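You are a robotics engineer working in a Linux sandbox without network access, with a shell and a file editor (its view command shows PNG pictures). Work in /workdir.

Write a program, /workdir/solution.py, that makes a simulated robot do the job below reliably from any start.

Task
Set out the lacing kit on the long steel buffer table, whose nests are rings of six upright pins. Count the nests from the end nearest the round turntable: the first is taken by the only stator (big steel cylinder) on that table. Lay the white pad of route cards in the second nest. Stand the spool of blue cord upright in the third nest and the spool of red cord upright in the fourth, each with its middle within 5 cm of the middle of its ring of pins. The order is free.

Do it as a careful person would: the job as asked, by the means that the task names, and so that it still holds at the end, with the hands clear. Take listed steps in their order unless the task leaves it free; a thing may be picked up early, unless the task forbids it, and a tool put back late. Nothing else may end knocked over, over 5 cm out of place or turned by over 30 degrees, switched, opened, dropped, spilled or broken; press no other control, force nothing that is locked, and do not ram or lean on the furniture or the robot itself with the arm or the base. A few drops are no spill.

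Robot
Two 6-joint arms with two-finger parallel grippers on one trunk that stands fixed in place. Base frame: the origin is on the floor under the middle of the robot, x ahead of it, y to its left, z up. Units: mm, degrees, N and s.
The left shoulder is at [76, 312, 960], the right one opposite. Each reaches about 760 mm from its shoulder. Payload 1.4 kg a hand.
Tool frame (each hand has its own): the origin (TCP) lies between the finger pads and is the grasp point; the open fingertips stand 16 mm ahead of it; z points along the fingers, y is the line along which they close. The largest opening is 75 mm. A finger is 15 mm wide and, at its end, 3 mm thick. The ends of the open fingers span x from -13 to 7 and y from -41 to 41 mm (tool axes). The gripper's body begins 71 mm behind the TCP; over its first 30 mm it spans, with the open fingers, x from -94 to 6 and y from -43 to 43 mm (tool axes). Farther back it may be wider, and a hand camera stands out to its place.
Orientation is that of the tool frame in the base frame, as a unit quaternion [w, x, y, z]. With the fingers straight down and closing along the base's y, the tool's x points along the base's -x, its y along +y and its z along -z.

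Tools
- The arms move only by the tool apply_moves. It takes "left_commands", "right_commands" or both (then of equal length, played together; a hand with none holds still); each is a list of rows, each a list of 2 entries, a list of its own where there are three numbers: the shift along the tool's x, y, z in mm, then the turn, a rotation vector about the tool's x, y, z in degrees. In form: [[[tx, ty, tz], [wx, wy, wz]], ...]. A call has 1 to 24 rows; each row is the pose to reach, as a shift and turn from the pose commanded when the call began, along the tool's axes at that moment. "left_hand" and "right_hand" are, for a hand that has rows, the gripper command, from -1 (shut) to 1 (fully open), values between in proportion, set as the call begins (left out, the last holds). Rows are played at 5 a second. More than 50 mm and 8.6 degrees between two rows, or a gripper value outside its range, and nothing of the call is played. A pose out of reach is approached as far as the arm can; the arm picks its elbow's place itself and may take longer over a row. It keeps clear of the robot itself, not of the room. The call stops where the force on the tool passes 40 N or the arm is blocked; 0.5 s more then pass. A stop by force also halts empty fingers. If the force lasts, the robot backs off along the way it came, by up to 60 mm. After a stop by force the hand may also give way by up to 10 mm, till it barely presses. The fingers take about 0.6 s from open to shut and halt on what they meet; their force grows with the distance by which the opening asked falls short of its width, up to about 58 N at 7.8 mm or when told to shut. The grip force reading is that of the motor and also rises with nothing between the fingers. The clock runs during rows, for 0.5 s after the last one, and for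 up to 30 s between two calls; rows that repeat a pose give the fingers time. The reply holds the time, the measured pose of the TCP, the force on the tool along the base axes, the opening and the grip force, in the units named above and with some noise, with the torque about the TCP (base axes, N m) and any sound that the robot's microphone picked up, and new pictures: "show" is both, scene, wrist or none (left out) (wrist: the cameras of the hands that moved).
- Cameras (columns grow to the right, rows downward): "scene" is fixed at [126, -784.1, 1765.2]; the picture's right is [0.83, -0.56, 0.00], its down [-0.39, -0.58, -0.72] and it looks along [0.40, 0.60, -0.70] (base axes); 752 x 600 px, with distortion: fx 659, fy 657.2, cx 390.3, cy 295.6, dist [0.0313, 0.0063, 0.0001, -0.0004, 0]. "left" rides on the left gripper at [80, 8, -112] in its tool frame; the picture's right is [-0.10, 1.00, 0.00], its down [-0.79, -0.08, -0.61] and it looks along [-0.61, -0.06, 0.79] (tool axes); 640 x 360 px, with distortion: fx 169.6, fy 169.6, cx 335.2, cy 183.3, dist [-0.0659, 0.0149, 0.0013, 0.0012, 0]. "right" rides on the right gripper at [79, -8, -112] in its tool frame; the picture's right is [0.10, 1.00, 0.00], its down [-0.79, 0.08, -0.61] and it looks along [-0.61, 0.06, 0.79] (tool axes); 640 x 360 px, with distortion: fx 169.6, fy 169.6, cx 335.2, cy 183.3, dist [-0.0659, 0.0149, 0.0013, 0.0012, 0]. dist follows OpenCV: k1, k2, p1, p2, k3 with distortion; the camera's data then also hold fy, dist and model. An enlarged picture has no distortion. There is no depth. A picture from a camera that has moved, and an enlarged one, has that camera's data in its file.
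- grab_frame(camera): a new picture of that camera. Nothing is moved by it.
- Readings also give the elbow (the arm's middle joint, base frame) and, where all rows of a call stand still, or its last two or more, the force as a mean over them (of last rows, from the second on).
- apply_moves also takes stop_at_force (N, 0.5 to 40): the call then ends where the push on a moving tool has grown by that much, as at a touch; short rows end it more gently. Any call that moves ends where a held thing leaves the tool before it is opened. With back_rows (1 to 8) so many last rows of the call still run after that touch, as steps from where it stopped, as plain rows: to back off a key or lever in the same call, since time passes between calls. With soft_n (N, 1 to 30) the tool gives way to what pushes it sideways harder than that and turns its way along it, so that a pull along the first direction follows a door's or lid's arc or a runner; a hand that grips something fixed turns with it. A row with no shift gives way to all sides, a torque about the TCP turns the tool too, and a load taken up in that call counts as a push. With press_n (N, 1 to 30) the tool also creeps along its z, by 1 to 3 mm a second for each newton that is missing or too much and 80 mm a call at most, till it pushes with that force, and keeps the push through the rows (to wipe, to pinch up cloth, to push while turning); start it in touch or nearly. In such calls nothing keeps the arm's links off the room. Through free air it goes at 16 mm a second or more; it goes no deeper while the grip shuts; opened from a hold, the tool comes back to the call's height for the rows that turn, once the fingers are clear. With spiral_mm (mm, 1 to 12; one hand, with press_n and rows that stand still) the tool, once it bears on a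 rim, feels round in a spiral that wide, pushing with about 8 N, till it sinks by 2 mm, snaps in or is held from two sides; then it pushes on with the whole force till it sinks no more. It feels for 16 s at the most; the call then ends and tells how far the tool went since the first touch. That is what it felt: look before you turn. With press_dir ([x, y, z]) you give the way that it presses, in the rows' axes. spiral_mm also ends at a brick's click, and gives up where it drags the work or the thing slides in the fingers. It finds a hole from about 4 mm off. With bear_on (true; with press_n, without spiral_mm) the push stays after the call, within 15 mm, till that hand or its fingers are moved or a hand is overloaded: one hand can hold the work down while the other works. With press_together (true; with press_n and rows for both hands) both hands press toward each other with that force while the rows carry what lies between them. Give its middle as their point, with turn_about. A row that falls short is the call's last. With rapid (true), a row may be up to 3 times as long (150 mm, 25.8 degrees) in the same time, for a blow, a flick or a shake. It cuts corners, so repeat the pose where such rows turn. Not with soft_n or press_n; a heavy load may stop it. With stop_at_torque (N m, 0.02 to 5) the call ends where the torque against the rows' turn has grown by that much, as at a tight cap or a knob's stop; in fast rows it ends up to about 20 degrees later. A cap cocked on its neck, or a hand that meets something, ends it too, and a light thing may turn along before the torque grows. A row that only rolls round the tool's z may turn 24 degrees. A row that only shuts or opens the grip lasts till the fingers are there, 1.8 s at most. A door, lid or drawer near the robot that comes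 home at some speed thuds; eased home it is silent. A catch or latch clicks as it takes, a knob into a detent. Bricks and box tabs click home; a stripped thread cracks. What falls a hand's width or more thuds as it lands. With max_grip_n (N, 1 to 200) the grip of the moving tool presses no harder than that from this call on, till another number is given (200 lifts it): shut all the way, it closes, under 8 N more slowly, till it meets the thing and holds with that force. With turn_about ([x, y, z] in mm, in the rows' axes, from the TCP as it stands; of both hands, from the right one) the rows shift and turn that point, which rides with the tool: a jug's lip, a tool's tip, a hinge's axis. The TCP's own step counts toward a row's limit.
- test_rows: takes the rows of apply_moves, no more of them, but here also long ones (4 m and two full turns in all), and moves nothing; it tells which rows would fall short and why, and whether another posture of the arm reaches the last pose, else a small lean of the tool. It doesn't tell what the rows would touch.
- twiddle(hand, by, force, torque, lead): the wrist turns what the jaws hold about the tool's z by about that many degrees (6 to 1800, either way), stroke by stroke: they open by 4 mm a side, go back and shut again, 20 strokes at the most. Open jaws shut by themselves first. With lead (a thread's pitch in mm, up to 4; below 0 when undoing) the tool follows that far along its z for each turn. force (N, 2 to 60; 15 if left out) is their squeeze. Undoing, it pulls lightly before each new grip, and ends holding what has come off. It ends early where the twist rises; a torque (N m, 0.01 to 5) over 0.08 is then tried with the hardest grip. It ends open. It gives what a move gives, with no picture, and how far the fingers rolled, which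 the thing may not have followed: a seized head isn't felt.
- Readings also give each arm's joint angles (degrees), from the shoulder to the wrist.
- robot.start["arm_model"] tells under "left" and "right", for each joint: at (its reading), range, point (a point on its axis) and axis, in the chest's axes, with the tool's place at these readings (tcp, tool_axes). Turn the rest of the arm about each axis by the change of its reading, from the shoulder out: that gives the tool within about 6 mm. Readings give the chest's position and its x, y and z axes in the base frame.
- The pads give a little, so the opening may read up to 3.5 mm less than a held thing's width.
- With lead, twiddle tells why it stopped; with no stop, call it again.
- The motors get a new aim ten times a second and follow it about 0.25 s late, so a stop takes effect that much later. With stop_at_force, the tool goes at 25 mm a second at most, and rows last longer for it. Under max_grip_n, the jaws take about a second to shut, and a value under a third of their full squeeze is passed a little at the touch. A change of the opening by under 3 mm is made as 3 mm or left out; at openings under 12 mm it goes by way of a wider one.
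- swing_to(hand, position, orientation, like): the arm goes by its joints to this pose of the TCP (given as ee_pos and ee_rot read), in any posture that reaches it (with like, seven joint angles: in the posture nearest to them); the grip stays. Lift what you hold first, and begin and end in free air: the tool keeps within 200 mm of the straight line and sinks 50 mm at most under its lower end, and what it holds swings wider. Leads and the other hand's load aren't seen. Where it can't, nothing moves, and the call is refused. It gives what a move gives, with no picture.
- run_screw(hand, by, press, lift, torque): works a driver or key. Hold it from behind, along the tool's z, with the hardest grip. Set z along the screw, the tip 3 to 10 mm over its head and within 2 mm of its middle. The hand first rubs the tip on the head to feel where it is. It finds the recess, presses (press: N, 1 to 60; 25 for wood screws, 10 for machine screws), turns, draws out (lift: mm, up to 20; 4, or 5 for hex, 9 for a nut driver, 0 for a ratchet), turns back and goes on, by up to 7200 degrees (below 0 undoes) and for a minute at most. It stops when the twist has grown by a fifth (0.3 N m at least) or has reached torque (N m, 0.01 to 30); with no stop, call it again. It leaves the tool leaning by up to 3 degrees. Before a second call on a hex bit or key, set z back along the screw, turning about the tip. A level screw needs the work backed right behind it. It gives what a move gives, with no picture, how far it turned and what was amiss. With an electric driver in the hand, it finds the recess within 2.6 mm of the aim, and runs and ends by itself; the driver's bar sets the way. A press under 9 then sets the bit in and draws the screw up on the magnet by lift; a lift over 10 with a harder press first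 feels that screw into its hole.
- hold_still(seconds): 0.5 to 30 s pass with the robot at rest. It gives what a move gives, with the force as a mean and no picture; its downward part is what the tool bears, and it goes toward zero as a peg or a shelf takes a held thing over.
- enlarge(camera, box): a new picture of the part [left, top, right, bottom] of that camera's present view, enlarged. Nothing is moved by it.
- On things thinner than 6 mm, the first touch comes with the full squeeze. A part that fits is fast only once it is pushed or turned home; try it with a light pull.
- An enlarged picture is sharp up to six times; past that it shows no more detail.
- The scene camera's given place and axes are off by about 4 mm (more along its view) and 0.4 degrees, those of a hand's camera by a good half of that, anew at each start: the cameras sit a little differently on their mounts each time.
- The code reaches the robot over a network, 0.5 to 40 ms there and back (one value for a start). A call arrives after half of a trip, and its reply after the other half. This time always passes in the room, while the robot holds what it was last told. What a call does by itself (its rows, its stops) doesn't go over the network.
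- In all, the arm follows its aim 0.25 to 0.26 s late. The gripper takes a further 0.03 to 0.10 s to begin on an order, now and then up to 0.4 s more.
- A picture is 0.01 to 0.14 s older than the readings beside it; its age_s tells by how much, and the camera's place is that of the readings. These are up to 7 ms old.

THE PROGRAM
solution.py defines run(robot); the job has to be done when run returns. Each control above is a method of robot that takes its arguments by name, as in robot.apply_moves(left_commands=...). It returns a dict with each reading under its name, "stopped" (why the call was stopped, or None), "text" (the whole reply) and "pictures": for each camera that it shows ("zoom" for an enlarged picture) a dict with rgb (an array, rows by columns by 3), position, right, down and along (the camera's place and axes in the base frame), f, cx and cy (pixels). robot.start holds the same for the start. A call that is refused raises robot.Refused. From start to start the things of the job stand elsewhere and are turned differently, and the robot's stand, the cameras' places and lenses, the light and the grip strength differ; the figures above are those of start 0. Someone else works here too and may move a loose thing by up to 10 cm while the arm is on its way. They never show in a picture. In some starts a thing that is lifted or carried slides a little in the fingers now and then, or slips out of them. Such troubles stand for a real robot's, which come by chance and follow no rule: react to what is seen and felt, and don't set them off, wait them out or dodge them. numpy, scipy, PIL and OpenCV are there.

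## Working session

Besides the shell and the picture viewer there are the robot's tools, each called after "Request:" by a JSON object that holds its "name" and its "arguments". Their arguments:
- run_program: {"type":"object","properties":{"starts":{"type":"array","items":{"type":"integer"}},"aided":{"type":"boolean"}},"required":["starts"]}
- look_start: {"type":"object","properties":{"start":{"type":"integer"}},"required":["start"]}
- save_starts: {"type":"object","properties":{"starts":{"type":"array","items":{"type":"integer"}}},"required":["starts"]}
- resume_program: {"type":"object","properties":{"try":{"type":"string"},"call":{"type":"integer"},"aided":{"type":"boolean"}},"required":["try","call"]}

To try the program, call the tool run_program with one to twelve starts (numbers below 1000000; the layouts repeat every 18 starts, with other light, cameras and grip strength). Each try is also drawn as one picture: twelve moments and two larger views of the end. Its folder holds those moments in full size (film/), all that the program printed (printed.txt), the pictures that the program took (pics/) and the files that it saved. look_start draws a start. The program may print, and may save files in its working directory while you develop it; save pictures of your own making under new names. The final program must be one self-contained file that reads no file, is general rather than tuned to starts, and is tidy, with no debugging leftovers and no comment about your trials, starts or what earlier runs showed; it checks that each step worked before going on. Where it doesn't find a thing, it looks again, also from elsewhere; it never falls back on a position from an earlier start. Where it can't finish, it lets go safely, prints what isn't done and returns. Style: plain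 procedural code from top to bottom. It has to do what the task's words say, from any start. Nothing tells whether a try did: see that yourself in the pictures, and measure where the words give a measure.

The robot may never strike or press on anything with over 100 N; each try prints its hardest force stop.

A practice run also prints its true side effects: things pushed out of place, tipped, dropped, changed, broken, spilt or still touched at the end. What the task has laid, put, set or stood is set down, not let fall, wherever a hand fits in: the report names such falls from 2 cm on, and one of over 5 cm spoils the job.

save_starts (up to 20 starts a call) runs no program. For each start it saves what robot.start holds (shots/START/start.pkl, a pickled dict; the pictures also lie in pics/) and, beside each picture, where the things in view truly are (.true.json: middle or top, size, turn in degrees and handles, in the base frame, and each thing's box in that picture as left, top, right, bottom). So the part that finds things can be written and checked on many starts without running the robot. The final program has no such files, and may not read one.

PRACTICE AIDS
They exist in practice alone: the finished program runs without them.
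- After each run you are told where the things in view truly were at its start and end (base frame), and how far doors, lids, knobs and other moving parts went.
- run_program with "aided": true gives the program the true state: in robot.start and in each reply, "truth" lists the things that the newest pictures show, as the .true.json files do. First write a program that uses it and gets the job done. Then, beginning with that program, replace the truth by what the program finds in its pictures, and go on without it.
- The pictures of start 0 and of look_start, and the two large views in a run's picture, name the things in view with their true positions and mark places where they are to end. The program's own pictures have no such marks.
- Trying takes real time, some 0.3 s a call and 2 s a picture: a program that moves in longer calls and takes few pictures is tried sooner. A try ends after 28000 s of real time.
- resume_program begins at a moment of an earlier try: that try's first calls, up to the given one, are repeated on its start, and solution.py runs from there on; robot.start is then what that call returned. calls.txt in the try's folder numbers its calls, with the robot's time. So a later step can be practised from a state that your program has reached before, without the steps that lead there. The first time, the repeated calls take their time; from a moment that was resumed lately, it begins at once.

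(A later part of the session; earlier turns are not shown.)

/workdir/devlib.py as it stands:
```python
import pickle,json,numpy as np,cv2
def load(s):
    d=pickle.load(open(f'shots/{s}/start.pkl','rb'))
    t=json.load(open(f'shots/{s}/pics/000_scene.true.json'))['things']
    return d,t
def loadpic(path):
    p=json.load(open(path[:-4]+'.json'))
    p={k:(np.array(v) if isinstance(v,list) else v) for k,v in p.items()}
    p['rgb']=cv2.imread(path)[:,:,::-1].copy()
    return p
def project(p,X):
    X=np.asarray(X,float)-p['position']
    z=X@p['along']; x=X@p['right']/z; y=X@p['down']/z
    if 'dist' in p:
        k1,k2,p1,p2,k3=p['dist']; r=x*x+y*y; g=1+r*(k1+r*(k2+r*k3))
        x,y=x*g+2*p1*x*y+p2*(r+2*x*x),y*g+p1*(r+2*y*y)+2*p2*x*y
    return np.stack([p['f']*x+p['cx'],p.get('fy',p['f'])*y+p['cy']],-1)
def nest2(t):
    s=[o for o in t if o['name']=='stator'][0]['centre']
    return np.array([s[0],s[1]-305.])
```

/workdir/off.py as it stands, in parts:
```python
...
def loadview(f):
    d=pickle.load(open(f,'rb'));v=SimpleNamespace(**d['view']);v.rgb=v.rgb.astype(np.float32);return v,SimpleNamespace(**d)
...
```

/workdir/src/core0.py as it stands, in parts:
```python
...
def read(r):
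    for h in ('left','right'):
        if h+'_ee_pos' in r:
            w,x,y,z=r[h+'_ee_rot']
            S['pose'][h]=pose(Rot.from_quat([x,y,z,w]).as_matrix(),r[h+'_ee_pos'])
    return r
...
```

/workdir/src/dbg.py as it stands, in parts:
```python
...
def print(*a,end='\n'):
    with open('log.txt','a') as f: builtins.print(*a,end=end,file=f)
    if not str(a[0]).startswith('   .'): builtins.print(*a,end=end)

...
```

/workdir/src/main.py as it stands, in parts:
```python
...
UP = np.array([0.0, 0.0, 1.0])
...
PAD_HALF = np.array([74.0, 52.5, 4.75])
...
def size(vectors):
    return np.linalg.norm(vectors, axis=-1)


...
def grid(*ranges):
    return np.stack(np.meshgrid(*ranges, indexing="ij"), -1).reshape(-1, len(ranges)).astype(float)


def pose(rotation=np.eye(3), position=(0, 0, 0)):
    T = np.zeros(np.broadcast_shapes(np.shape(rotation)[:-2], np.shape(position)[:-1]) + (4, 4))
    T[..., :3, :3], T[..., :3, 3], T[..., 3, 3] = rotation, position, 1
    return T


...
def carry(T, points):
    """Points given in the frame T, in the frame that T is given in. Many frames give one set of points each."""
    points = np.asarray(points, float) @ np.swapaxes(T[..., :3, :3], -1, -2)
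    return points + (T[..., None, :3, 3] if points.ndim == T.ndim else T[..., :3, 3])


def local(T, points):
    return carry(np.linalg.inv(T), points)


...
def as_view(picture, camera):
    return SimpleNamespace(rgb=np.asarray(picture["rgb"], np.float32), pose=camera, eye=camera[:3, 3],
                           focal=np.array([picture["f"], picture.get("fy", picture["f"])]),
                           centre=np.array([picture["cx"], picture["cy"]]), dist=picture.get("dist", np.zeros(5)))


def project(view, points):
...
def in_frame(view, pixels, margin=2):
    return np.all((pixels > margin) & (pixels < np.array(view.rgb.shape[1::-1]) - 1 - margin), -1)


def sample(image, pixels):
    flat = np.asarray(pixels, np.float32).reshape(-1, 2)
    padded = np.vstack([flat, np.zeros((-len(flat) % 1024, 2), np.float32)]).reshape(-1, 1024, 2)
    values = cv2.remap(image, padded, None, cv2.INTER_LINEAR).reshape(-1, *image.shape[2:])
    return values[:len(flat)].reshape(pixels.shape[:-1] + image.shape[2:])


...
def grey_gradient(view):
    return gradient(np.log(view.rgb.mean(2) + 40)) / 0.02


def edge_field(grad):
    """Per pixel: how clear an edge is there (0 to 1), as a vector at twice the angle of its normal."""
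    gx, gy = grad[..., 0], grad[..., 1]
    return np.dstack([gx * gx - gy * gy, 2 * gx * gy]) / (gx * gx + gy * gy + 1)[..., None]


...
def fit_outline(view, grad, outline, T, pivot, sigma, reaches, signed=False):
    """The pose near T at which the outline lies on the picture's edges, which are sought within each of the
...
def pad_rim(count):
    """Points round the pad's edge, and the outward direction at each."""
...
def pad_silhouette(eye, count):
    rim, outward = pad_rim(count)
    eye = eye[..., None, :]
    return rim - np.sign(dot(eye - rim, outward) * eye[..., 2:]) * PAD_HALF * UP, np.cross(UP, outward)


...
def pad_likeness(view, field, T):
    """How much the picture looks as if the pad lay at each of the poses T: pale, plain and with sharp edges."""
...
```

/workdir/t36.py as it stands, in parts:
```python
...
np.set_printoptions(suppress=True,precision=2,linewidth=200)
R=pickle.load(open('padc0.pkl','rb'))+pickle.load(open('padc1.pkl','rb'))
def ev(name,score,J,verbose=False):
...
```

```bash
cd /workdir && cat src/c_task.py
```

```text
# ---------------------------------------------------------------- Keeping track of the things

def right_way_round(spool, last):
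    """A spool's ends look alike. The top of one that has fallen over is the end away from where it last stood."""
    if spool is None or last is None or tilt_of(spool) < 45:
        return spool
    top = last[:3, 2] if tilt_of(last) > 45 else (carry(spool, SPOOL_MIDDLE) - last[:3, 3]) * [1, 1, 0]
    return spool if spool[:3, 2] @ top > 0 else other_end(spool)


def find(view, table, name, last):
    if name != "pad":
        return right_way_round(find_spool(view, table, name, last), last)
    T = find_pad(view, table, range(-110, 111, 6), range(-110, 111, 6), STATOR_TOP, last)
    return T if T is not None else find_pad(view, table, range(-90, 91, 6), range(-900, -150, 6), 0, last)


def sight(cell, view, name):
    """Notes where the thing is in this view. If it isn't seen, the arms still keep clear of where it last was."""
    T = None if view is None else find(view, cell.table, name, cell.things[name])
    cell.seen[name] = T is not None
    if T is not None:
        cell.things[name] = T
    return T is not None


def survey(cell):
    """Takes both hands out of the way and looks at all the things with the scene camera."""
    for hand in SIDE:
        park(cell, hand)
    view = scene_view(cell)
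    for name in NEST_OF:
        sight(cell, view, name)


def search(cell, name):
    """Looks for a thing with the hands' cameras, nest by nest. False if it isn't seen."""
    looks = {"red": [("right", 3), ("right", 4), ("left", 2)],
             "blue": [("left", 2), ("right", 3), ("right", 2), ("right", 4)],
             "pad": [("left", 1), ("left", 2), ("right", 3)]}[name]
    for hand, number in looks:
        place = carry(cell.table, nest(number) + (STATOR_TOP if number == 1 else 30) * UP)
        if sight(cell, lookout(cell, hand, place), name):
            return True
    print(f"The {NAMES[name]} is nowhere to be seen")
    return False


def in_place(cell, name):
    if not cell.seen[name]:
        return False
    T = cell.things[name]
    off = local(cell.table, T[:3, 3]) - nest(NEST_OF[name])
    return size(off[:2]) < 38 and off[2] < 9 and tilt_of(T) < 5


def take_hold(cell, hand, name, opening, force):
    """Shuts the fingers on the thing. False, with the fingers open again, if they don't hold it."""
    arm = cell.arms[hand]
    before = arm.width
    arm.load, arm.in_hand = name, np.linalg.inv(tool(cell, hand)) @ cell.things[name]
    set_opening(cell, hand, opening, force)
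    if not holding(cell, hand):
        print(f"The {hand} hand shut to {arm.width} mm and doesn't hold the {NAMES[name]}")
        let_go(cell, hand, before)
    return arm.load is not None


def let_go(cell, hand, opening):
    """Opens the fingers. Where the thing is then has to be seen anew."""
    arm = cell.arms[hand]
    if holding(cell, hand):
        cell.things[arm.load] = tool(cell, hand) @ arm.in_hand
    cell.seen[arm.load], arm.load = False, None
    set_opening(cell, hand, opening)


def is_down(cell, hand):
    """Whether the hand still holds its load, and that has come down to the table."""
    arm = cell.arms[hand]
    balls = thing_balls(arm.load, tool(cell, hand) @ arm.in_hand)
    return holding(cell, hand) and min(balls[:, 2] - balls[:, 3]) < TABLE_Z + 5


def lower_till_it_bears(cell, hand):
    """Lets the hand sink till it, or what it holds, bears lightly on something."""
    arm = cell.arms[hand]
    for _ in range(12):
        height = arm.read[2, 3]
        note(cell, cell.robot.apply_moves(**{hand + "_commands": [STILL] * 8}, press_n=3,
                                          press_dir=(-arm.read[2, :3]).tolist()))
        arm.rest = arm.read
        if height - arm.read[2, 3] < 4:
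            return


# ---------------------------------------------------------------- The spools

# A spool is held by its top flange. A seat is where the flange's middle lies between the fingers, as the tool's
# x and z, and how much less safe that is than the first; the others keep the fingers further from the pins.
SEATS = np.array([[-17, -12, 0], [-10, -12, 1], [-4, -12, 3], [-7, -4, 3], [-2, -4, 5], [-4, 2, 7], [-3, 7, 13]])
PITCHES = np.arange(12, 85, 4)
CARRY_HEIGHT = TABLE_Z + 145

# The fingers are told to shut only a little further than the flange lets them, so that they can't fling it away.
# In the loose grip a spool swings plumb by its own weight; so one that has fallen over is stood up.
SPOOL_SQUEEZE, FIRM_GRIP, LOOSE_GRIP = 62.0, 20.0, 4.0


def flange_of(spools):
    return carry(spools, (SPOOL_HEIGHT - FLANGE / 2) * UP)


def backed_off(grips, axes, distance, rise=0):
    """Poses on the way in to a spool. The way is nearly square to its axis, so that the fingertips pass its rim."""
    z = grips[..., :3, 2]
    inward, along = unit(z - dot(z, axes) * axes), np.clip(dot(z, axes), -0.5, 0.5)
    return shifted(grips, rise * UP - distance * (along * axes + np.sqrt(1 - along ** 2) * inward))


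def raised(grips):
    """Poses in which a spool hangs clear of the pins; the tool is pitched up a little, for the sake of its reach."""
    z = grips[..., :3, 2]
    pitch = np.minimum(np.degrees(np.arcsin(-z[..., 2])) - 10, 40)
    return pose(facing(azimuth_of(z), pitch), grips[..., :3, 3] * [1, 1, 0] + CARRY_HEIGHT * UP)


def best_grips(cell, hand, colour, spools, seats):
    """For a spool at each of these poses and for each pitch of the tool: how good the best grip is, and that grip."""
    offset, side, seat = grid(range(-84, 85, 6), [1, -1], range(len(seats))).T
    seat = seats[seat.astype(int)]
    flanges = flange_of(spools)[:, None, None]
    z = facing(azimuth_of(flanges - arm_base(hand)) + offset, PITCHES[:, None])[..., 2]
    axes = np.broadcast_to(spools[:, None, None, :3, 2], z.shape)
    y = side[:, None] * unit(np.cross(axes, z))
    x = np.cross(y, z)
    grips = pose(np.stack([x, y, z], -1), flanges - seat[:, :1] * x - seat[:, 1:2] * z)

    clear_of_palm = dot(axes, z) < np.where(dot(axes, x) < 0, 0.72, 0.15)
    room_at, room = room_around(cell, hand, colour, FULL_OPENING), np.zeros(z.shape[:-1])
    some = clear_of_palm[..., 0] & (x[..., 2] < 0.15)
    room[some] = room_at(grips[some])
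    some = room > 0
    if some.any():
        near, axes = grips[some], axes[some]
        way_in = [backed_off(near, axes, distance) for distance in (20, 40, 60)] + [backed_off(near, axes, 70, 45)]
        way_up = [shifted(near, 30 * UP), *np.moveaxis(between(shifted(near, 30 * UP), raised(near), 2), 1, 0)]
        room[some] = np.minimum(room[some], room_at(np.stack(way_in + way_up)).min(0))
    merit = np.sqrt(22 * room.clip(0, 22)) - 0.03 * np.abs(offset) - 0.1 * np.abs(PITCHES[:, None] - 48) - seat[:, 2]
    merit[room < 1] = -np.inf
    return merit.max(-1), np.take_along_axis(grips, merit.argmax(-1)[..., None, None, None], 2)[:, :, 0]


def free_spots(cell, colour, spots):
    """Poses of a spool that stands clear of all else at those of the spots, given in the table's frame."""
    feet = carry(cell.table, spots)
    free = gaps(shifted(cell.table, -100 * UP), obstacles(cell, colour), feet + 10 * UP) > SPOOL_RADIUS + 14
    return pose(position=feet[free])


def best_pair(hand, spool, takes, spots, stands, worth):
    """The best way for this hand to take the spool and stand it at one of the spots, each of which has its worth."""
    stand_merit = np.minimum(stands[0], worth)[:, None]
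    tilt = np.abs(PITCHES[:, None] - PITCHES) * (tilt_of(spool) < 45)
    merit = np.minimum(takes[0].T, stand_merit) + 0.1 * stand_merit - 0.3 * tilt
    spot, hold, stance = np.unravel_index(merit.argmax(), merit.shape)
    return SimpleNamespace(merit=merit.max(), hand=hand, spool=spool, grip=takes[1][0, hold],
                           foot=spots[spot, :3, 3], stance=stands[1][spot, stance])


def plan_spool(cell, colour, spool):
    """Which hand takes the spool and how, and where and how it sets it down: in its nest or, where that can't
    be done well in one go, at a spot from which it can be taken on. None if there is no way."""
    middle = nest(NEST_OF[colour])
    goals = free_spots(cell, colour, middle + np.vstack([[0, 0, 0], circle(12, 0, 6), circle(24, 0, 8)]))
    if len(goals) == 0:
        return None
    off_middle = 0.25 * size(goals[:, :3, 3] - carry(cell.table, middle))[:, None]
    takes = {hand: best_grips(cell, hand, colour, spool[None], SEATS) for hand in SIDE}
    ends = {hand: best_grips(cell, hand, colour, goals, SEATS[:1]) for hand in SIDE}
    plans = [best_pair(hand, spool, takes[hand], goals, (ends[hand][0] - off_middle, ends[hand][1]), np.inf)
             for hand in SIDE]
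    between_arms = local(cell.table, [0, 0, 0])[1] + np.arange(-130, 131, 20)
    spots = free_spots(cell, colour, grid(np.arange(-80, 61, 20), between_arms, [0]))
    if max(plan.merit for plan in plans) < 13 and len(spots):
        stops = {hand: best_grips(cell, hand, colour, spots, SEATS[:1]) for hand in SIDE}
        onward = np.max([np.minimum(stops[hand][0].max(1), ends[hand][0].max()) for hand in SIDE], 0)[:, None]
        for hand in SIDE:
            plans.append(best_pair(hand, spool, takes[hand], spots, stops[hand], onward))
            plans[-1].merit -= 7
    plan = max(plans, key=lambda plan: plan.merit)
    return plan if np.isfinite(plan.merit) else None


def grip_as_seen(cell, colour, plan):
    """The planned grip on the spool where it is now seen. None if that is far from where it was."""
    if not sight(cell, hand_view(cell, plan.hand), colour):
        return None
    seen = cell.things[colour]
    step = np.r_[flange_of(seen) - flange_of(plan.spool), swing(plan.spool[:3, 2], seen[:3, 2])]
    return nudged(plan.grip, step, flange_of(plan.spool)) if size(step[:3]) < 14 and size(step[3:]) < 8 else None


def close_in(cell, colour, plan):
    """Brings the open fingers round the spool, looking at each step. False if that fails or the spool has moved."""
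    hand, axis = plan.hand, plan.spool[:3, 2]
    for back in (60, 42, 0):
        grip = grip_as_seen(cell, colour, plan)
        if grip is None:
            print(f"The {NAMES[colour]} isn't where it was")
            return False
        aside = grip[:3, 1] * dot(grip[:3, 1], grip[:3, 3] - tool(cell, hand)[:3, 3])
        lined_up = back > 0 or settle(cell, hand, shifted(tool(cell, hand), aside), [99, 0.8, 99])
        goal = backed_off(grip, axis, back)
        if not (lined_up and follow(cell, hand, [goal], 15, stop_at_force=25)
                and settle(cell, hand, goal, [3, 1.2, 4] if back else [3, 3, 3], stop_at_force=25)):
            return False
    return True


def hang(cell, hand):
    """Lets the held spool swing plumb in a loose grip, and grips it firmly again."""
    arm = cell.arms[hand]
    set_opening(cell, hand, SPOOL_SQUEEZE, LOOSE_GRIP)
    cell.robot.hold_still(seconds=1)
    set_opening(cell, hand, SPOOL_SQUEEZE, FIRM_GRIP)
    T = tool(cell, hand) @ arm.in_hand
    arm.in_hand = np.linalg.inv(tool(cell, hand)) @ nudged(T, np.r_[0, 0, 0, swing(T[:3, 2], UP)], flange_of(T))


def take_spool(cell, colour, plan):
    """Grips the spool and lifts it; the hand draws back if it gets no hold."""
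    hand, axis, fallen = plan.hand, plan.spool[:3, 2], tilt_of(plan.spool) > 10
    outside = backed_off(plan.grip, axis, 70, 45)
    set_opening(cell, hand, FULL_OPENING)
    if not travel(cell, hand, outside):
        return
    if close_in(cell, colour, plan) and take_hold(cell, hand, colour, SPOOL_SQUEEZE, LOOSE_GRIP if fallen else FIRM_GRIP):
        T = tool(cell, hand)
        if follow(cell, hand, [shifted(T, 30 * UP), raised(T)], 12) and settle(cell, hand, raised(T), 12) and fallen:
            hang(cell, hand)
    elif size(tool(cell, hand)[:3, 3] - outside[:3, 3]) > 20:
        follow(cell, hand, [backed_off(plan.grip, axis, 60), outside], 15)


def check_spool(cell, hand):
    """Looks how the spool sits in the hand. False if it isn't there."""
    arm = cell.arms[hand]
    view = hand_view(cell, hand)
    if view is not None:
        T, axle = tool(cell, hand) @ arm.in_hand, tool(cell, hand)[:3, 1]
        fit = partial(fit_spool, view, grey_gradient(view), cord_colour(view, arm.load))
        fits = [fit(nudged(T, np.r_[0, 0, 0, angle * axle], flange_of(T)), flange_of(T), [5, 5, 5, 6, 6, 6])
                for angle in (0, -15, 15, -30, 30)]
        T, score = max(fits, key=lambda fit: fit[1])
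        if score > 1:
            arm.in_hand = np.linalg.inv(tool(cell, hand)) @ T
    return holding(cell, hand)


def standing_pose(cell, hand, plan):
    """The tool pose, turned about as planned, that stands the held spool on the table as upright as room allows."""
    in_hand = cell.arms[hand].in_hand
    righting = swing((plan.stance @ in_hand)[:3, 2], UP)
    poses = pose(turn(np.linspace(1, 0, 6)[:, None] * righting) @ plan.stance[:3, :3])
    spools = poses @ in_hand
    poses[:, :3, 3] = plan.foot - spools[:, :3, 3] + SPOOL_RADIUS * np.sin(np.radians(tilt_of(spools)))[:, None] * UP
    room = room_around(cell, hand, cell.arms[hand].load, FULL_OPENING)(np.stack([poses, shifted(poses, 35 * UP)])).min(0)
    return poses[(np.minimum(room, 12) - 0.4 * tilt_of(spools) - 30 * (room < 2)).argmax()]


def stand_spool(cell, colour, plan):
    """Carries the held spool to its place, stands it there and draws the hand back."""
    hand, arm = plan.hand, cell.arms[plan.hand]
    if not (travel(cell, hand, raised(plan.stance)) and check_spool(cell, hand)
            and follow(cell, hand, [shifted(standing_pose(cell, hand, plan), rise * UP) for rise in (35, 18)], 20)):
        return
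    if tilt_of(tool(cell, hand) @ arm.in_hand) > 15:
        hang(cell, hand)
    if not (check_spool(cell, hand) and follow(cell, hand, [shifted(standing_pose(cell, hand, plan), 10 * UP)], 5)):
        return
    lower_till_it_bears(cell, hand)
    if is_down(cell, hand) or (check_spool(cell, hand) and is_down(cell, hand)):
        let_go(cell, hand, FULL_OPENING)
        T = tool(cell, hand)
        follow(cell, hand, [backed_off(T, UP, 60), backed_off(T, UP, 70, 45)], 15)
        sight(cell, hand_view(cell, hand), colour)


def move_spool(cell, colour):
    """Takes the spool to its nest, or a step nearer to it. False if there is no way to do that."""
    for _ in range(4):
        plan = plan_spool(cell, colour, cell.things[colour])
        if plan is None and tilt_of(cell.things[colour]) > 45:
            cell.things[colour] = other_end(cell.things[colour])
            plan = plan_spool(cell, colour, cell.things[colour])
        if plan is None:
            print(f"There is no way to move the {NAMES[colour]}")
            return False
        hand = plan.hand
        if not cell.arms[hand].calibrated:
            sight(cell, lookout(cell, hand, carry(plan.spool, SPOOL_MIDDLE)), colour)
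        elif park(cell, other(hand)):
            print(f"The {hand} hand takes the {NAMES[colour]} from {plan.spool[:2, 3].round()} to {plan.foot[:2].round()}")
            take_spool(cell, colour, plan)
        for _ in range(3):
            if holding(cell, hand):
                stand_spool(cell, colour, plan)
        if cell.arms[hand].load or not cell.seen[colour] or in_place(cell, colour):
            break
    return True


# ---------------------------------------------------------------- The pad

PAD_OPENING, RELEASE_OPENING = 44.0, 32.0


def along_tool(T, distance):
    return shifted(T, distance * T[..., :3, 2])


def pad_grips(cell, hand):
    """Tool poses that pinch the pad by its faces where it overhangs, best first, and how good each is."""
    P = cell.things["pad"]
    rim, outward = pad_rim(12)
    spots = np.vstack([rim - depth * outward for depth in (10, 16)])
    spot, azimuth, roll = grid(range(len(spots)), range(0, 360, 10), [-90, 90]).T
    grips = pose(facing(azimuth, 0, roll), spots[spot.astype(int)])
    hold = (PAD_HALF - np.abs(carry(grips, [[[0, 0, 14], [-9, 0, 0], [3, 0, 0]]])))[..., :2].min((1, 2))
    good = (hold > 4) & (local(grips, rim[None])[..., 2].min(1) > -46)
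    grips, hold = P @ grips[good], hold[good]
    room_at = room_around(cell, hand, "pad", PAD_OPENING)
    room = np.min([room_at(along_tool(grips, -back)) for back in (0, 35, 70)] + [room_at(shifted(grips, 25 * UP))], 0)
    merit = np.minimum(room, 12) + 0.6 * np.minimum(hold, 12) - 0.08 * size(grips[:, :3, 3] - P[:3, 3])
    order = [i for i in np.argsort(-merit) if room[i] > 4]
    return grips[order], merit[order]


def plan_laying(cell, hand, in_hand):
    """How to lay the pad in its nest, and how good that way is. The pad is stood aslant on its far edge; then
    the opened fingers sink and draw back, so that its near edge slides down the lower one."""
    sides = np.array([[1, 0, 0], [0, 1, 0], [-1, 0, 0], [0, -1, 0]])
    far = sides[(sides @ in_hand[2, :3]).argmax()]
    half = np.abs(far) @ PAD_HALF
    middle = carry(cell.table, nest(NEST_OF["pad"]))
    offset, slant = grid(range(-80, 81, 5), range(35, 71, 5)).T
    azimuth = azimuth_of(middle - arm_base(hand)) + offset
    ahead = turn(azimuth[:, None] * UP)[:, :, 0]
    hinge = middle + (half - 24) * ahead
    rotation = turn(slant[:, None] * np.cross(UP, ahead)) @ turn((azimuth - azimuth_of(far))[:, None] * UP)
    touch = pose(rotation, hinge - rotation @ (half * far - PAD_HALF * UP)) @ np.linalg.inv(in_hand)
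    tip = carry(touch, [-np.array([3, np.sign(in_hand[1, 2]) * RELEASE_OPENING / 2, -16])])[:, 0]
    low = shifted(touch, ahead * (dot(hinge - tip, ahead) - 2 * half + 6) + (TABLE_Z + 13 - tip[:, 2:]) * UP)
    out = shifted(low, 3 * UP - 18 * ahead)
    steps = np.stack([shifted(touch, 75 * UP), touch, low, out, shifted(along_tool(out, -30), 50 * UP)], 1)
    room = ease(cell.arms[hand], gripper_balls(hand, RELEASE_OPENING), shifted(cell.table, -20 * UP), obstacles(cell, "pad"),
                np.concatenate([steps[:, :1], between(steps[:, :-1], steps[:, 1:], 2).reshape(len(steps), -1, 4, 4)], 1))
    merit = np.minimum(room.min(1), 20) - 0.15 * np.abs(slant - 55) - 0.02 * np.abs(offset)
    return steps[merit.argmax()], merit.max()


def plan_pad(cell, hand):
    """The grip with which the pad is best taken and laid, or None."""
    grips, merits = pad_grips(cell, hand)
    layings = np.array([plan_laying(cell, hand, np.linalg.inv(grip) @ cell.things["pad"])[1] for grip in grips[:10]])
    return grips[(merits[:10] + 0.5 * layings - 100 * (layings < 0)).argmax()] if np.any(layings >= 0) else None


def take_pad(cell, hand, grip):
    """Makes sure that the pad still lies where it was seen, pinches it and lifts it."""
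    outside, near = along_tool(grip, -75), along_tool(grip, -45)
    set_opening(cell, hand, PAD_OPENING)
    if not travel(cell, hand, shifted(outside, 85 * UP)):
        return
    expected = cell.things["pad"]
    if not sight(cell, hand_view(cell, hand), "pad") or size(cell.things["pad"][:3, 3] - expected[:3, 3]) > 14:
        print("The pad isn't where it was")
        return
    cell.things["pad"] = expected
    if (follow(cell, hand, [outside, near], 20) and settle(cell, hand, near, [3, 4, 5]) and hand_view(cell, hand)
            and follow(cell, hand, [near, grip], 12) and settle(cell, hand, grip, [2.5, 2, 3])
            and take_hold(cell, hand, "pad", 0, FULL_GRIP)):
        follow(cell, hand, [shifted(grip, 25 * UP)], 10)
    else:
        follow(cell, hand, [outside], 15)


def lay_pad(cell, hand):
    """Carries the held pad to its nest, lays it there and draws the hand back."""
    arm = cell.arms[hand]
    (above, touch, low, out, away), _ = plan_laying(cell, hand, arm.in_hand)
    if not (travel(cell, hand, above) and holding(cell, hand)):
        return False
    hand_view(cell, hand)
    if not (follow(cell, hand, [above, shifted(touch, 15 * UP)], 15) and holding(cell, hand)):
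        return False
    hand_view(cell, hand)
    if not settle(cell, hand, shifted(touch, 12 * UP), [4, 4, 4]):
        return False
    lower_till_it_bears(cell, hand)
    if not is_down(cell, hand):
        return False
    let_go(cell, hand, RELEASE_OPENING)
    follow(cell, hand, [low, out], 8)
    follow(cell, hand, [away], 15)
    sight(cell, hand_view(cell, hand), "pad")
    return True


def move_pad(cell):
    """Takes the pad to its nest. False if there is no way to do that."""
    hand, middle = "left", carry(cell.table, nest(NEST_OF["pad"]))
    if gaps(shifted(cell.table, -100 * UP), obstacles(cell, "pad"), middle[None] + 10 * UP)[0] < 95:
        print("The pad's nest isn't free")
        return False
    if not cell.arms[hand].calibrated:
        lookout(cell, hand, middle + 30 * UP)
    grip = plan_pad(cell, hand)
    if grip is None:
        print("There is no way to move the pad")
        return False
    print(f"The {hand} hand takes the pad from {cell.things['pad'][:3, 3].round()}")
    take_pad(cell, hand, grip)
    for _ in range(3):
        if holding(cell, hand):
            lay_pad(cell, hand)
    return True


# ---------------------------------------------------------------- The job

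def begin(robot):
    """What is known of the robot and the table at the start, or None if the table isn't found."""
    picture = robot.start["pictures"]["scene"]
    for _ in range(4):
        table = find_table(as_view(picture, camera_pose(picture)))
        if table is not None:
            break
        picture = robot.grab_frame(camera="scene")["pictures"]["scene"]
    else:
        return None
    level = pose(turn(azimuth_of(table[:3, 0]) * UP), carry(table, nest(3)) * [1, 1, 0] + TABLE_Z * UP)
    cell = SimpleNamespace(robot=robot, table=level @ pose(position=-nest(3)), arms={},
                           things=dict.fromkeys(NEST_OF), seen=dict.fromkeys(NEST_OF, False))
    cell.scene_camera = cell.table @ np.linalg.inv(table) @ camera_pose(picture)
    for hand in SIDE:
        cell.arms[hand] = SimpleNamespace(hand=hand, twist=np.eye(3), offset=np.zeros(3), calibrated=False,
                                          mount_errors=[], lookouts=[], load=None, in_hand=None, parked=True)
    note(cell, robot.start)
    for hand, arm in cell.arms.items():
        arm.rest, arm.mount = arm.read, np.linalg.inv(arm.read) @ camera_pose(robot.start["pictures"][hand])
    return cell


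def empty_hands(cell):
    """Opens a hand that has lost its load; what a hand still holds is first lowered till it rests on something."""
    for hand, arm in cell.arms.items():
        if holding(cell, hand):
            print(f"The {hand} hand puts the {NAMES[arm.load]} down where it is")
            lower_till_it_bears(cell, hand)
            let_go(cell, hand, FULL_OPENING)
            follow(cell, hand, [shifted(along_tool(tool(cell, hand), -50), 20 * UP)], 15)
        elif arm.load:
            print(f"The {NAMES[arm.load]} has slipped out of the {hand} hand")
            if arm.load != "pad":
                cell.things[arm.load] = pose(position=tool(cell, hand)[:3, 3] * [1, 1, 0] + TABLE_Z * UP)
            let_go(cell, hand, FULL_OPENING)


def set_out(cell):
    """Moves the first thing that isn't in its place, again and again, till all are or it has been tried enough."""
    tries_left = dict.fromkeys(NEST_OF, 9)
    while True:
        survey(cell)
        name = next((name for name in NEST_OF if tries_left[name] > 0
                     and not ((cell.seen[name] or search(cell, name)) and in_place(cell, name))), None)
        if name is None:
            return
        went_on = cell.seen[name] and (move_pad(cell) if name == "pad" else move_spool(cell, name))
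        tries_left[name] -= 1 if went_on else 4
        empty_hands(cell)


def run(robot):
    cell = begin(robot)
    if cell is None:
        print("Not done: the buffer table wasn't found, and nothing has been moved")
        return
    for _ in range(3):
        try:
            empty_hands(cell)
            set_out(cell)
            for hand in SIDE:
                park(cell, hand)
            break
        except robot.Refused as refusal:
            print(f"A call was refused: {refusal}")
    for name, number in NEST_OF.items():
        print(f"The {NAMES[name]} is in nest {number}" if in_place(cell, name)
              else f"Not done: the {NAMES[name]} isn't in nest {number}")
```

```bash
cd /workdir && cp -r src src_bak5 && cat t32.py && cat t34.py && cat t35.py && cat t33.py && cat src/dbg.py
```

```text
exec(open('off.py').read())
import os
class Rb:
    def __init__(s,d): s.start=d
    def grab_frame(s,camera): return s.start
for s in map(int,sys.argv[1:]):
    d,t=D.load(s);tab,tr=truth(s)
    f=f'shots/{s}/cell.pkl'
    if os.path.exists(f) and not os.environ.get('FRESH'): cell=pickle.load(open(f,'rb'))
    else:
        cell=begin(Rb(d))
        if cell: cell.robot=None;pickle.dump(cell,open(f,'wb'))
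    if cell is None: print(s,'NO TABLE');continue
    v=as_view(d['pictures']['scene'],cell.scene_camera);fix=tab@np.linalg.inv(cell.table)
    out=[s,'cam',v.eye.round(),'tab',carry(cell.table,nest(3))[:2]-carry(tab,nest(3))[:2],round(float(azimuth_of(cell.table[:3,0])),1)]
    tr['pad']=carry(tab,[-2,-65,209.75])
    for n in NEST_OF:
        T=find(v,cell.table,n,None)
        e=None if T is None else (fix@T)[:3,3]-tr[n]
        out+=[n,'NONE' if e is None else ('' if size(e)<5 and tilt_of(T)<3 else f'BAD{e}')]
    print(*out,flush=True)
exec(open('off.py').read())
for s in map(int,sys.argv[1:]):
    d,t=D.load(s);cell=pickle.load(open(f'shots/{s}/cell.pkl','rb'));v=as_view(d['pictures']['scene'],cell.scene_camera);g=grey_gradient(v);fld=edge_field(g)
    L=cell.table@pose(turn(90*UP),[-2,-65,209.75]);T=find(v,cell.table,'pad',None)
    A,sa=fit_outline(v,g,pad_outline,L,L[:3,3],[3,3,.4,.3,.3,1],[1.5,1])
    out=[]
    for X in (A,T):
        if X is None: continue
        _,sp=fit_outline(v,g,pad_outline,X,X[:3,3],[1e-3]*6,[1]);p,tg=pad_outline(local(X,v.eye))
        em=edge_match(blur(fld,.7),*normals(v,carry(X,p),tg@X[:3,:3].T))
        out+=[local(L,X[:3,3]),(100*sp.reshape(-1,20).mean(1)).round(),round(100*sp.mean()),'em',round(100*em.mean()),'|']
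    print(s,*out)
    if s in (1033,1021):
        ys=np.arange(-56,56,0.25);P=grid(np.arange(-60,0,2),ys,[4.75]);prof=sample(v.rgb.mean(2),project(v,carry(A,P))).reshape(-1,len(ys)).mean(0)
        print([(y,int(q)) for y,q in zip(ys[-80::3].tolist(),prof[-80::3])],[(y,int(q)) for y,q in zip(ys[:30:3].tolist(),prof[:30:3])])
exec(open('off.py').read())
def contrast(view,T,m=2.5):
    rim,outward=pad_rim(20);points,_=pad_silhouette(local(T,view.eye),20)
    light=np.log(view.rgb.mean(2)+10)
    a,b=(project(view,carry(T,p)) for p in (rim-m*outward+PAD_HALF*UP,points+m*outward))
    return (np.tanh((sample(light,a)-sample(light,b))/0.2)*in_frame(view,b)).mean()
def cands(v,table,xs,ys,z):
    g=grey_gradient(v);field=edge_field(g);places=grid(xs,ys,[z+PAD_HALF[2]]);tries=[]
    for yaw in range(0,180,6):
        T=table@pose(turn(yaw*UP),places);l=pad_likeness(v,field,T);tries.append((l.max(),T[l.argmax()]))
    out=[];sg=[8,8,0.4,0.3,0.3,5]
    for k,(l0,G) in enumerate(sorted(tries,key=lambda e:-e[0])[:3]):
        for j,T in enumerate(search_outline(v,field,pad_outline,G,G[:3,3],sg,[3,2,1.5,1,0.7],1000,15)):
            T,s=fit_outline(v,g,pad_outline,T,T[:3,3],sg,[1.5,1])
            out.append(dict(T=T,k=k,j=j,sup=s.mean(),sil=s[:80].mean(),con=contrast(v,T),lik=pad_likeness(v,field,T[None])[0]))
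    return out
R=[]
part=int(sys.argv[1])
for s in (list(range(54))+list(range(1000,1040)))[part::2]:
    d,t=D.load(s);cell=pickle.load(open(f'shots/{s}/cell.pkl','rb'));v=as_view(d['pictures']['scene'],cell.scene_camera)
    R.append(('start',s,cell.table@pose(turn(90*UP),[-2,-65,209.75]),cands(v,cell.table,range(-110,111,6),range(-110,111,6),STATOR_TOP)))
for run in sorted(glob.glob('runs/031*')+glob.glob('runs/027*')+glob.glob('runs/025*')+['runs/028_start1'])[part::2]:
    cell=SimpleNamespace(**pickle.load(open(sorted(glob.glob(run+'/state*'))[0],'rb'))[0])
    L=cell.table@pose(turn(90*UP),[-2,-65,209.75])
    for f in sorted(glob.glob(run+'/view*.pkl')):
        v,d=loadview(f)
        if d.hand=='left' and not d.load and d.tool[2,3]>1250: R.append(('hand',f[5:],L,cands(v,cell.table,range(-110,111,6),range(-110,111,6),STATOR_TOP)))
    v=as_view(D.loadpic(sorted(glob.glob(run+'/pics/*scene.png'))[-1]),cell.scene_camera)
    R.append(('gone',run[5:],None,cands(v,cell.table,range(-110,111,6),range(-110,111,6),STATOR_TOP)))
    c=cands(v,cell.table,range(-90,91,6),range(-900,-150,6),0);R.append(('laid',run[5:],max(c,key=lambda c:c['sup']+c['con'])['T'],c))
    v,d=loadview(sorted(glob.glob(run+'/view*.pkl'))[-1])
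    R.append(('laidhand',run[5:],R[-1][2],cands(v,cell.table,range(-90,91,6),range(-900,-150,6),0)))
    R.append(('gonehand',run[5:],None,cands(v,cell.table,range(-110,111,6),range(-110,111,6),STATOR_TOP)))
    v=as_view(D.loadpic(sorted(glob.glob(run+'/pics/*scene.png'))[1]),cell.scene_camera)
    R.append(('notyet',run[5:],None,cands(v,cell.table,range(-90,91,6),range(-900,-150,6),0)))
pickle.dump(R,open(f'padc{part}.pkl','wb'))
exec(open('off.py').read())
ims=[]
for s in map(int,sys.argv[1:]):
    d,t=D.load(s);cell=pickle.load(open(f'shots/{s}/cell.pkl','rb'));v=as_view(d['pictures']['scene'],cell.scene_camera)
    L=cell.table@pose(turn(90*UP),[-2,-65,209.75]);T=find(v,cell.table,'pad',None)
    k=int(2000/ (v.focal[0]*148/size(v.eye-L[:3,3]))/8+.5);w=390//k
    im=draw(v,[(T,pad_outline,(0,255,0))] if T is not None else [],k,(L[:3,3],w,w*3//4));im=cv2.resize(im,(390,292));cv2.putText(im,str(s),(5,15),0,0.5,(0,255,255));ims.append(im)
while len(ims)%4: ims.append(ims[0]*0)
cv2.imwrite('pics/a.png',np.vstack([np.hstack(ims[i:i+4]) for i in range(0,len(ims),4)]))


np.set_printoptions(suppress=True,precision=1,linewidth=200)
def _wrap(name,show):
    f=globals()[name]
    def g(*a,**k):
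        r=f(*a,**k)
        try: print('   .',name,show(r,*a,**k))
        except Exception as e: print('   .',name,'?',e)
        return r
    globals()[name]=g
def _p(T): return None if T is None else f"{T[:3,3]} tilt {tilt_of(T):.0f} yaw {azimuth_of(T[:3,0 if tilt_of(T)<45 else 2]):.0f}"
_wrap('find',lambda r,v,t,n,l:f"{n} {_p(r)} rel {None if r is None else local(t,r[:3,3])-nest(round(1-local(t,r[:3,3])[1]/305))}")
_wrap('take_hold',lambda r,c,h,n,*_:f"{r} w {c.arms[h].width} f {c.arms[h].squeeze} at {tool(c,h)[:3,3]} inhand {c.arms[h].in_hand[:3,3]}")
_wrap('check_spool',lambda r,c,h:f"{r} flange {carry(c.arms[h].in_hand,76*UP)} {_p(tool(c,h)@c.arms[h].in_hand)}")
_wrap('lower_till_it_bears',lambda r,c,h:f"at {tool(c,h)[:3,3]} low {min((lambda b:b[:,2]-b[:,3])(thing_balls(c.arms[h].load,tool(c,h)@c.arms[h].in_hand)))-TABLE_Z:.1f} w {c.arms[h].width}")
_wrap('plan_route',lambda r,s,g,f:None if r is None else f"ends {f(s):.0f} {f(g):.0f} least {route_costs(s,np.array(r[:2])[None],g,f,30)[1][0]:.0f}")
import pickle
_N=[0]
def _keep(name):
    f=globals()[name]
    def g(c,h):
        r=f(c,h);_N[0]+=1
        if r is not None:
            a=c.arms[h];v=dict(vars(r));v['rgb']=r.rgb.astype(np.uint8)
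            pickle.dump(dict(view=v,table=c.table,hand=h,tool=tool(c,h),things=dict(c.things),load=a.load,in_hand=a.in_hand,width=a.width),open(f'view{_N[0]:03d}.pkl','wb'))
        print(f'   . view{_N[0]:03d}',end='')
        return r
    globals()[name]=g
_keep('hand_view')
_wrap('hand_view',lambda r,c,h:f"{h} {r is not None} tool {tool(c,h)[:3,3]} off {c.arms[h].offset} tw {Rotation.from_matrix(c.arms[h].twist).as_rotvec(degrees=True)} w {c.arms[h].width}")

def _g(G,S): 
    L=np.linalg.inv(S)@G;return f"p {np.degrees(np.arcsin(-L[2,2])):.0f} seat {local(G,carry(S,76*UP))[[0,2]].round()} toolpitch {np.degrees(np.arcsin(-G[2,2])):.0f} az {azimuth_of(G[:3,2]):.0f}"
def _plan(r): return None if r is None else f"{r.hand} merit {r.merit:.1f} take {_g(r.grip,r.spool)} -> {r.foot[:2]} {_g(r.stance,pose(position=r.foot))}"
_wrap('plan_spool',lambda r,c,n,*_:_plan(r))

_CALLS=[0]
class _R:
    def __init__(s,r): s._r=r;s.start=r.start;s.Refused=r.Refused
    def __getattr__(s,n):
        f=getattr(s._r,n)
        def g(**k):
            _CALLS[0]+=1;return f(**k)
        return g
def _state(name):
    f=globals()[name]
    def g(c,*a):
        d=dict(vars(c));d['robot']=None
        pickle.dump((d,a),open(f'state{_CALLS[0]:03d}_{name}.pkl','wb'));print(f'   . {name} at call {_CALLS[0]}')
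        return f(c,*a)
    globals()[name]=g
for _n in ('move_pad','move_spool','lay_pad','stand_spool'): _state(_n)
_run=run
def run(robot): _run(_R(robot))

import builtins,time
def print(*a,end='\n'):
    with open('log.txt','a') as f: builtins.print(*a,end=end,file=f)
    if not str(a[0]).startswith('   .'): builtins.print(*a,end=end)

_note=note
def note(cell,reply):
    cell.last_text=reply.get('text');return _note(cell,reply)
_follow=follow
def follow(cell,hand,stops,pace=35,**o):
    a=cell.arms[hand];r0=a.read;rest=a.rest;goal=as_read(a,stops[-1]);ok=_follow(cell,hand,stops,pace,**o)
    print(f'   . follow {hand} {ok} go {difference(r0,goal)} miss {difference(goal,a.read)} slack {np.minimum(arm_posture(hand,goal)[0]-JOINT_LOW,JOINT_HIGH-arm_posture(hand,goal)[0]).min():.0f}')
    if not ok: print('   . text',cell.last_text.replace('\n',' | ')[:700], arm_posture(hand,goal)[0])
    return ok
```

```bash
cd /workdir && cat > t37.py <<'EOF'
exec(open('off.py').read())
def contrast(view,T,m=2.5):
    rim,outward=pad_rim(20);points,_=pad_silhouette(local(T,view.eye),20)
    light=np.log(view.rgb.mean(2)+10)
    a,b=(project(view,carry(T,p)) for p in (rim-m*outward+PAD_HALF*UP,points+m*outward))
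    return (np.tanh((sample(light,a)-sample(light,b))/0.2)*in_frame(view,b)).mean()
def around(v,T0):
    g=grey_gradient(v);field=edge_field(g);out=[];sg=[8,8,0.4,0.3,0.3,5]
    for sh in grid([0,-8,8],[0,-10,-5,5,10],[0]):
        G=T0@pose(position=sh)
        T,s=fit_outline(v,g,pad_outline,G,G[:3,3],sg,[1.5,1])
        out.append(dict(T=T,sh=sh,sup=s.mean(),sil=s[:80].mean(),con=contrast(v,T),con2=contrast(v,T,1.5),lik=pad_likeness(v,field,T[None])[0]))
    return out
R=pickle.load(open('padc0.pkl','rb'))+pickle.load(open('padc1.pkl','rb'))
O=[]
for kind,s,L,c in R:
    if kind=='start':
        d,t=D.load(s);cell=pickle.load(open(f'shots/{s}/cell.pkl','rb'));v=as_view(d['pictures']['scene'],cell.scene_camera)
    elif kind=='hand': v,d=loadview('runs/'+s)
    else: continue
    T0=max([x for x in c if x['j']==0],key=lambda x:x['sup'])['T']
    O.append((kind,s,L,around(v,T0)))
pickle.dump(O,open('pada.pkl','wb'))
EOF
cat > t38.py <<'EOF'
exec(open('off.py').read())
O=pickle.load(open('pada.pkl','rb'))
for name,key in dict(first=lambda x:-abs(x['sh']).sum(),sup=lambda x:x['sup'],sil=lambda x:x['sil'],con=lambda x:x['con'],con2=lambda x:x['con2'],sc=lambda x:x['sup']+x['con'],sc2=lambda x:x['sup']+x['con2'],s2c=lambda x:x['sup']+2*x['con'],silc=lambda x:x['sil']+x['con'],oracle=None).items():
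    for kind in('start','hand'):
        e=np.array([size(local(L,max(c,key=key or (lambda x:-size(local(L,x['T'][:3,3]))))['T'][:3,3])) for k,s,L,c in O if k==kind])
        print(name,kind,len(e),'med %.1f'%np.median(e),'>5',(e>5).sum(),'>7',(e>7).sum(),'>10',(e>10).sum(),end=' | ')
    print()
EOF
export OMP_NUM_THREADS=1; time python t37.py && python t38.py
```

```text
first start 94 med 2.2 >5 11 >7 11 >10 2 | first hand 46 med 7.5 >5 31 >7 26 >10 12 | 
sup start 94 med 2.2 >5 16 >7 14 >10 1 | sup hand 46 med 6.6 >5 26 >7 22 >10 11 | 
sil start 94 med 1.8 >5 8 >7 8 >10 0 | sil hand 46 med 10.2 >5 34 >7 31 >10 23 | 
con start 94 med 1.6 >5 3 >7 3 >10 1 | con hand 46 med 4.4 >5 19 >7 15 >10 11 | 
con2 start 94 med 1.6 >5 1 >7 1 >10 0 | con2 hand 46 med 4.5 >5 20 >7 16 >10 11 | 
sc start 94 med 1.6 >5 4 >7 4 >10 1 | sc hand 46 med 5.8 >5 25 >7 21 >10 10 | 
sc2 start 94 med 1.6 >5 2 >7 2 >10 0 | sc2 hand 46 med 5.9 >5 25 >7 21 >10 12 | 
s2c start 94 med 1.6 >5 4 >7 4 >10 1 | s2c hand 46 med 5.3 >5 24 >7 19 >10 10 | 
silc start 94 med 1.6 >5 2 >7 2 >10 0 | silc hand 46 med 5.9 >5 26 >7 20 >10 12 | 
oracle start 94 med 1.3 >5 0 >7 0 >10 0 | oracle hand 46 med 2.0 >5 8 >7 8 >10 8 | 
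real	1m23.459s
user	1m22.462s
sys	0m0.500s
```

```bash
cd /workdir && grep -h "isn't where\|nowhere\|no way\|no free\|stopped\|doesn't hold\|slipped\|puts the" runs/02[4-7]*/printed.txt runs/03[15]*/printed.txt | cut -c1-70 | sort | uniq -c | sort -rn | head -20
cat > t37.py <<'EOF'
exec(open('off.py').read())
def contrast(view,T,m=2.5):
    rim,outward=pad_rim(20);points,_=pad_silhouette(local(T,view.eye),20)
    light=np.log(view.rgb.mean(2)+10)
    a,b=(project(view,carry(T,p)) for p in (rim-m*outward+PAD_HALF*UP,points+m*outward))
    return (np.tanh((sample(light,a)-sample(light,b))/0.2)*in_frame(view,b)).mean()
def around(v,T0):
    g=grey_gradient(v);field=edge_field(g);out=[];sg=[8,8,0.4,0.3,0.3,5]
    for sh in grid([0,-8,8],[0,-10,-5,5,10],[0]):
        G=T0@pose(position=sh)
        T,s=fit_outline(v,g,pad_outline,G,G[:3,3],sg,[1.5,1])
        out.append(dict(T=T,sh=sh,sup=s.mean(),sil=s[:80].mean(),con=contrast(v,T),con2=contrast(v,T,1.5),lik=pad_likeness(v,field,T[None])[0]))
    return out
R=pickle.load(open('padc0.pkl','rb'))+pickle.load(open('padc1.pkl','rb'))
O=[]
for kind,s,L,c in R:
    if kind in('start','hand'): continue
    run='runs/'+s;cell=SimpleNamespace(**pickle.load(open(sorted(glob.glob(run+'/state*'))[0],'rb'))[0])
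    if kind in('gone','laid'): v=as_view(D.loadpic(sorted(glob.glob(run+'/pics/*scene.png'))[-1]),cell.scene_camera)
    elif kind=='notyet': v=as_view(D.loadpic(sorted(glob.glob(run+'/pics/*scene.png'))[1]),cell.scene_camera)
    else: v,d=loadview(sorted(glob.glob(run+'/view*.pkl'))[-1])
    T0=max([x for x in c if x['j']==0],key=lambda x:x['sup'])['T']
    O.append((kind,s,L,around(v,T0)))
pickle.dump(O,open('padb.pkl','wb'))
EOF
export OMP_NUM_THREADS=1; time python t37.py
cat > t39.py <<'EOF'
exec(open('off.py').read())
np.set_printoptions(precision=2,suppress=True,linewidth=200)
O=pickle.load(open('pada.pkl','rb'))+pickle.load(open('padb.pkl','rb'))
key=lambda x:x['con2']+0.3*x['sup']
for kind in('start','hand','laid','laidhand','gone','gonehand','notyet'):
    B=[max(c,key=key) for k,s,L,c in O if k==kind]
    print(kind,len(B),*[f"{f} {np.percentile([b[f] for b in B],[0,5,50,95,100])}" for f in('sup','con2','con','lik')],'sum',np.percentile([b['sup']+b['con']+b['lik'] for b in B],[0,5,50,95,100]))
    if kind in('start','hand','laid','laidhand'):
        e=np.array([size(local(L,max(c,key=key)['T'][:3,3])) for k,s,L,c in O if k==kind]);print('    err',np.percentile(e,[50,75,90,95,100]))
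EOF
python t39.py
```

```text
     17 The right arm stopped: it fell short
     14 The left arm stopped: it fell short
      9 The red spool isn't where it was
      4 The pad isn't where it was
      2 The right arm stopped: stopped in row 2 (right hand): the force on the
      2 The red spool has slipped out of the right hand
      2 The left hand puts the blue spool down where it is
      2 The left arm stopped: stopped in row 3 (left hand): the force on the t
      2 The blue spool isn't where it was
      2 The blue spool has slipped out of the right hand
      1 The right arm stopped: stopped in row 7 (right hand): the held thing l
      1 The right arm stopped: stopped in row 3 (right hand): the held thing l
      1 The right arm stopped: stopped in row 3 (right hand): the force on the
      1 The right arm stopped: stopped in row 18 (right hand): the held thing 
      1 The right arm stopped: stopped in row 16 (right hand): the held thing 
      1 The left arm stopped: stopped in row 8 (left hand): the held thing lef
      1 The left arm stopped: stopped in row 2 (left hand): the force on the t
      1 The blue spool has slipped out of the left hand
start 94 sup [0.49 0.59 0.68 0.78 0.86] con2 [0.59 0.76 0.93 0.98 1.  ] con [0.64 0.78 0.95 0.99 0.99] lik [0.44 0.68 0.77 0.9  0.94] sum [1.72 2.09 2.39 2.64 2.77]
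    err [1.6  2.47 2.94 3.28 9.1 ]
hand 46 sup [0.21 0.31 0.54 0.64 0.67] con2 [0.18 0.34 0.6  0.69 0.7 ] con [0.17 0.38 0.67 0.77 0.78] lik [0.15 0.22 0.69 0.76 0.78] sum [0.71 0.92 1.89 2.17 2.19]
    err [  5.03   9.49  60.24  87.66 175.36]
laid 33 sup [0.35 0.43 0.68 0.86 0.87] con2 [0.38 0.46 0.86 0.99 1.  ] con [0.36 0.43 0.87 0.99 0.99] lik [0.18 0.34 0.71 0.9  0.9 ] sum [0.91 1.35 2.2  2.72 2.73]
    err [ 1.6   3.55  9.56 10.94 77.8 ]
laidhand 33 sup [0.51 0.52 0.75 0.81 0.82] con2 [0.5  0.52 0.69 0.84 0.92] con [0.47 0.56 0.76 0.9  0.93] lik [0.42 0.47 0.67 0.75 0.77] sum [1.86 1.86 2.08 2.3  2.49]
    err [ 4.43  7.31  7.77  8.78 11.95]
gone 33 sup [0.12 0.18 0.35 0.48 0.56] con2 [0.03 0.07 0.22 0.46 0.51] con [0.06 0.07 0.25 0.56 0.57] lik [-0.06 -0.02  0.19  0.39  0.43] sum [0.26 0.39 0.73 1.35 1.48]
gonehand 33 sup [0.   0.07 0.26 0.41 0.47] con2 [-0.09 -0.03  0.34  0.52  0.55] con [-0.18 -0.04  0.36  0.56  0.59] lik [-0.26 -0.02  0.23  0.38  0.41] sum [-0.02  0.12  0.86  1.22  1.35]
notyet 33 sup [0.13 0.18 0.27 0.38 0.49] con2 [0.07 0.14 0.31 0.43 0.51] con [0.1  0.16 0.36 0.5  0.54] lik [-0.07  0.07  0.24  0.41  0.59] sum [0.27 0.52 0.87 1.25 1.44]
real	1m41.211s
user	1m39.347s
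sys	0m0.460s
```

```bash
cd /workdir && grep -l "The pad isn't where" runs/02[4-7]*/printed.txt runs/03[15]*/printed.txt; grep -c "fell short" runs/02[4-7]*/printed.txt runs/03[15]*/printed.txt | grep -v ":0"; grep -B2 -A3 "fell short" runs/03[15]*/log.txt | cut -c1-330 | head -40
```

```text
runs/025_start40/printed.txt
runs/025_start45/printed.txt
runs/027_start41/printed.txt
runs/024_start20/printed.txt:1
runs/024_start23/printed.txt:2
runs/024_start26/printed.txt:1
runs/024_start32/printed.txt:2
runs/024_start35/printed.txt:1
runs/025_start36/printed.txt:2
runs/025_start37/printed.txt:2
runs/025_start39/printed.txt:1
runs/025_start40/printed.txt:2
runs/025_start42/printed.txt:1
runs/025_start46/printed.txt:1
runs/025_start48/printed.txt:1
runs/025_start49/printed.txt:3
runs/025_start52/printed.txt:4
runs/026_start49/printed.txt:2
runs/026_start52/printed.txt:4
runs/031_start58/printed.txt:1
runs/031_start58/log.txt-   . stand_spool at call 59
runs/031_start58/log.txt-   . plan_route ends 5 27 least 6
runs/031_start58/log.txt:The right arm stopped: it fell short
runs/031_start58/log.txt-   . follow right False go [-17.8  -5.5  74.4  -0.7 -10.6  -0.4] miss [ -0.8  -3.6 -66.4  -2.2  11.8  -0.3] slack 77
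runs/031_start58/log.txt-   . text time_s: 116.8 | left_ee_pos: [237.7, 504.3, 1137.3] | left_ee_rot: [0.472, -0.369, 0.774, 0.204] | left_contact_force: [-0.4, -1.2, 0.0] | left_wrist_torque: [-0.01, 0.0, -0.02] | left_gripper_width: 75.0 | left_grip_force: 0.2 | left_joint angles: [-49.7, -37.9, 0.0, 113.0, 42.9, 89.3, 1.7] | 
runs/031_start58/log.txt-   . stand_spool at call 60
```

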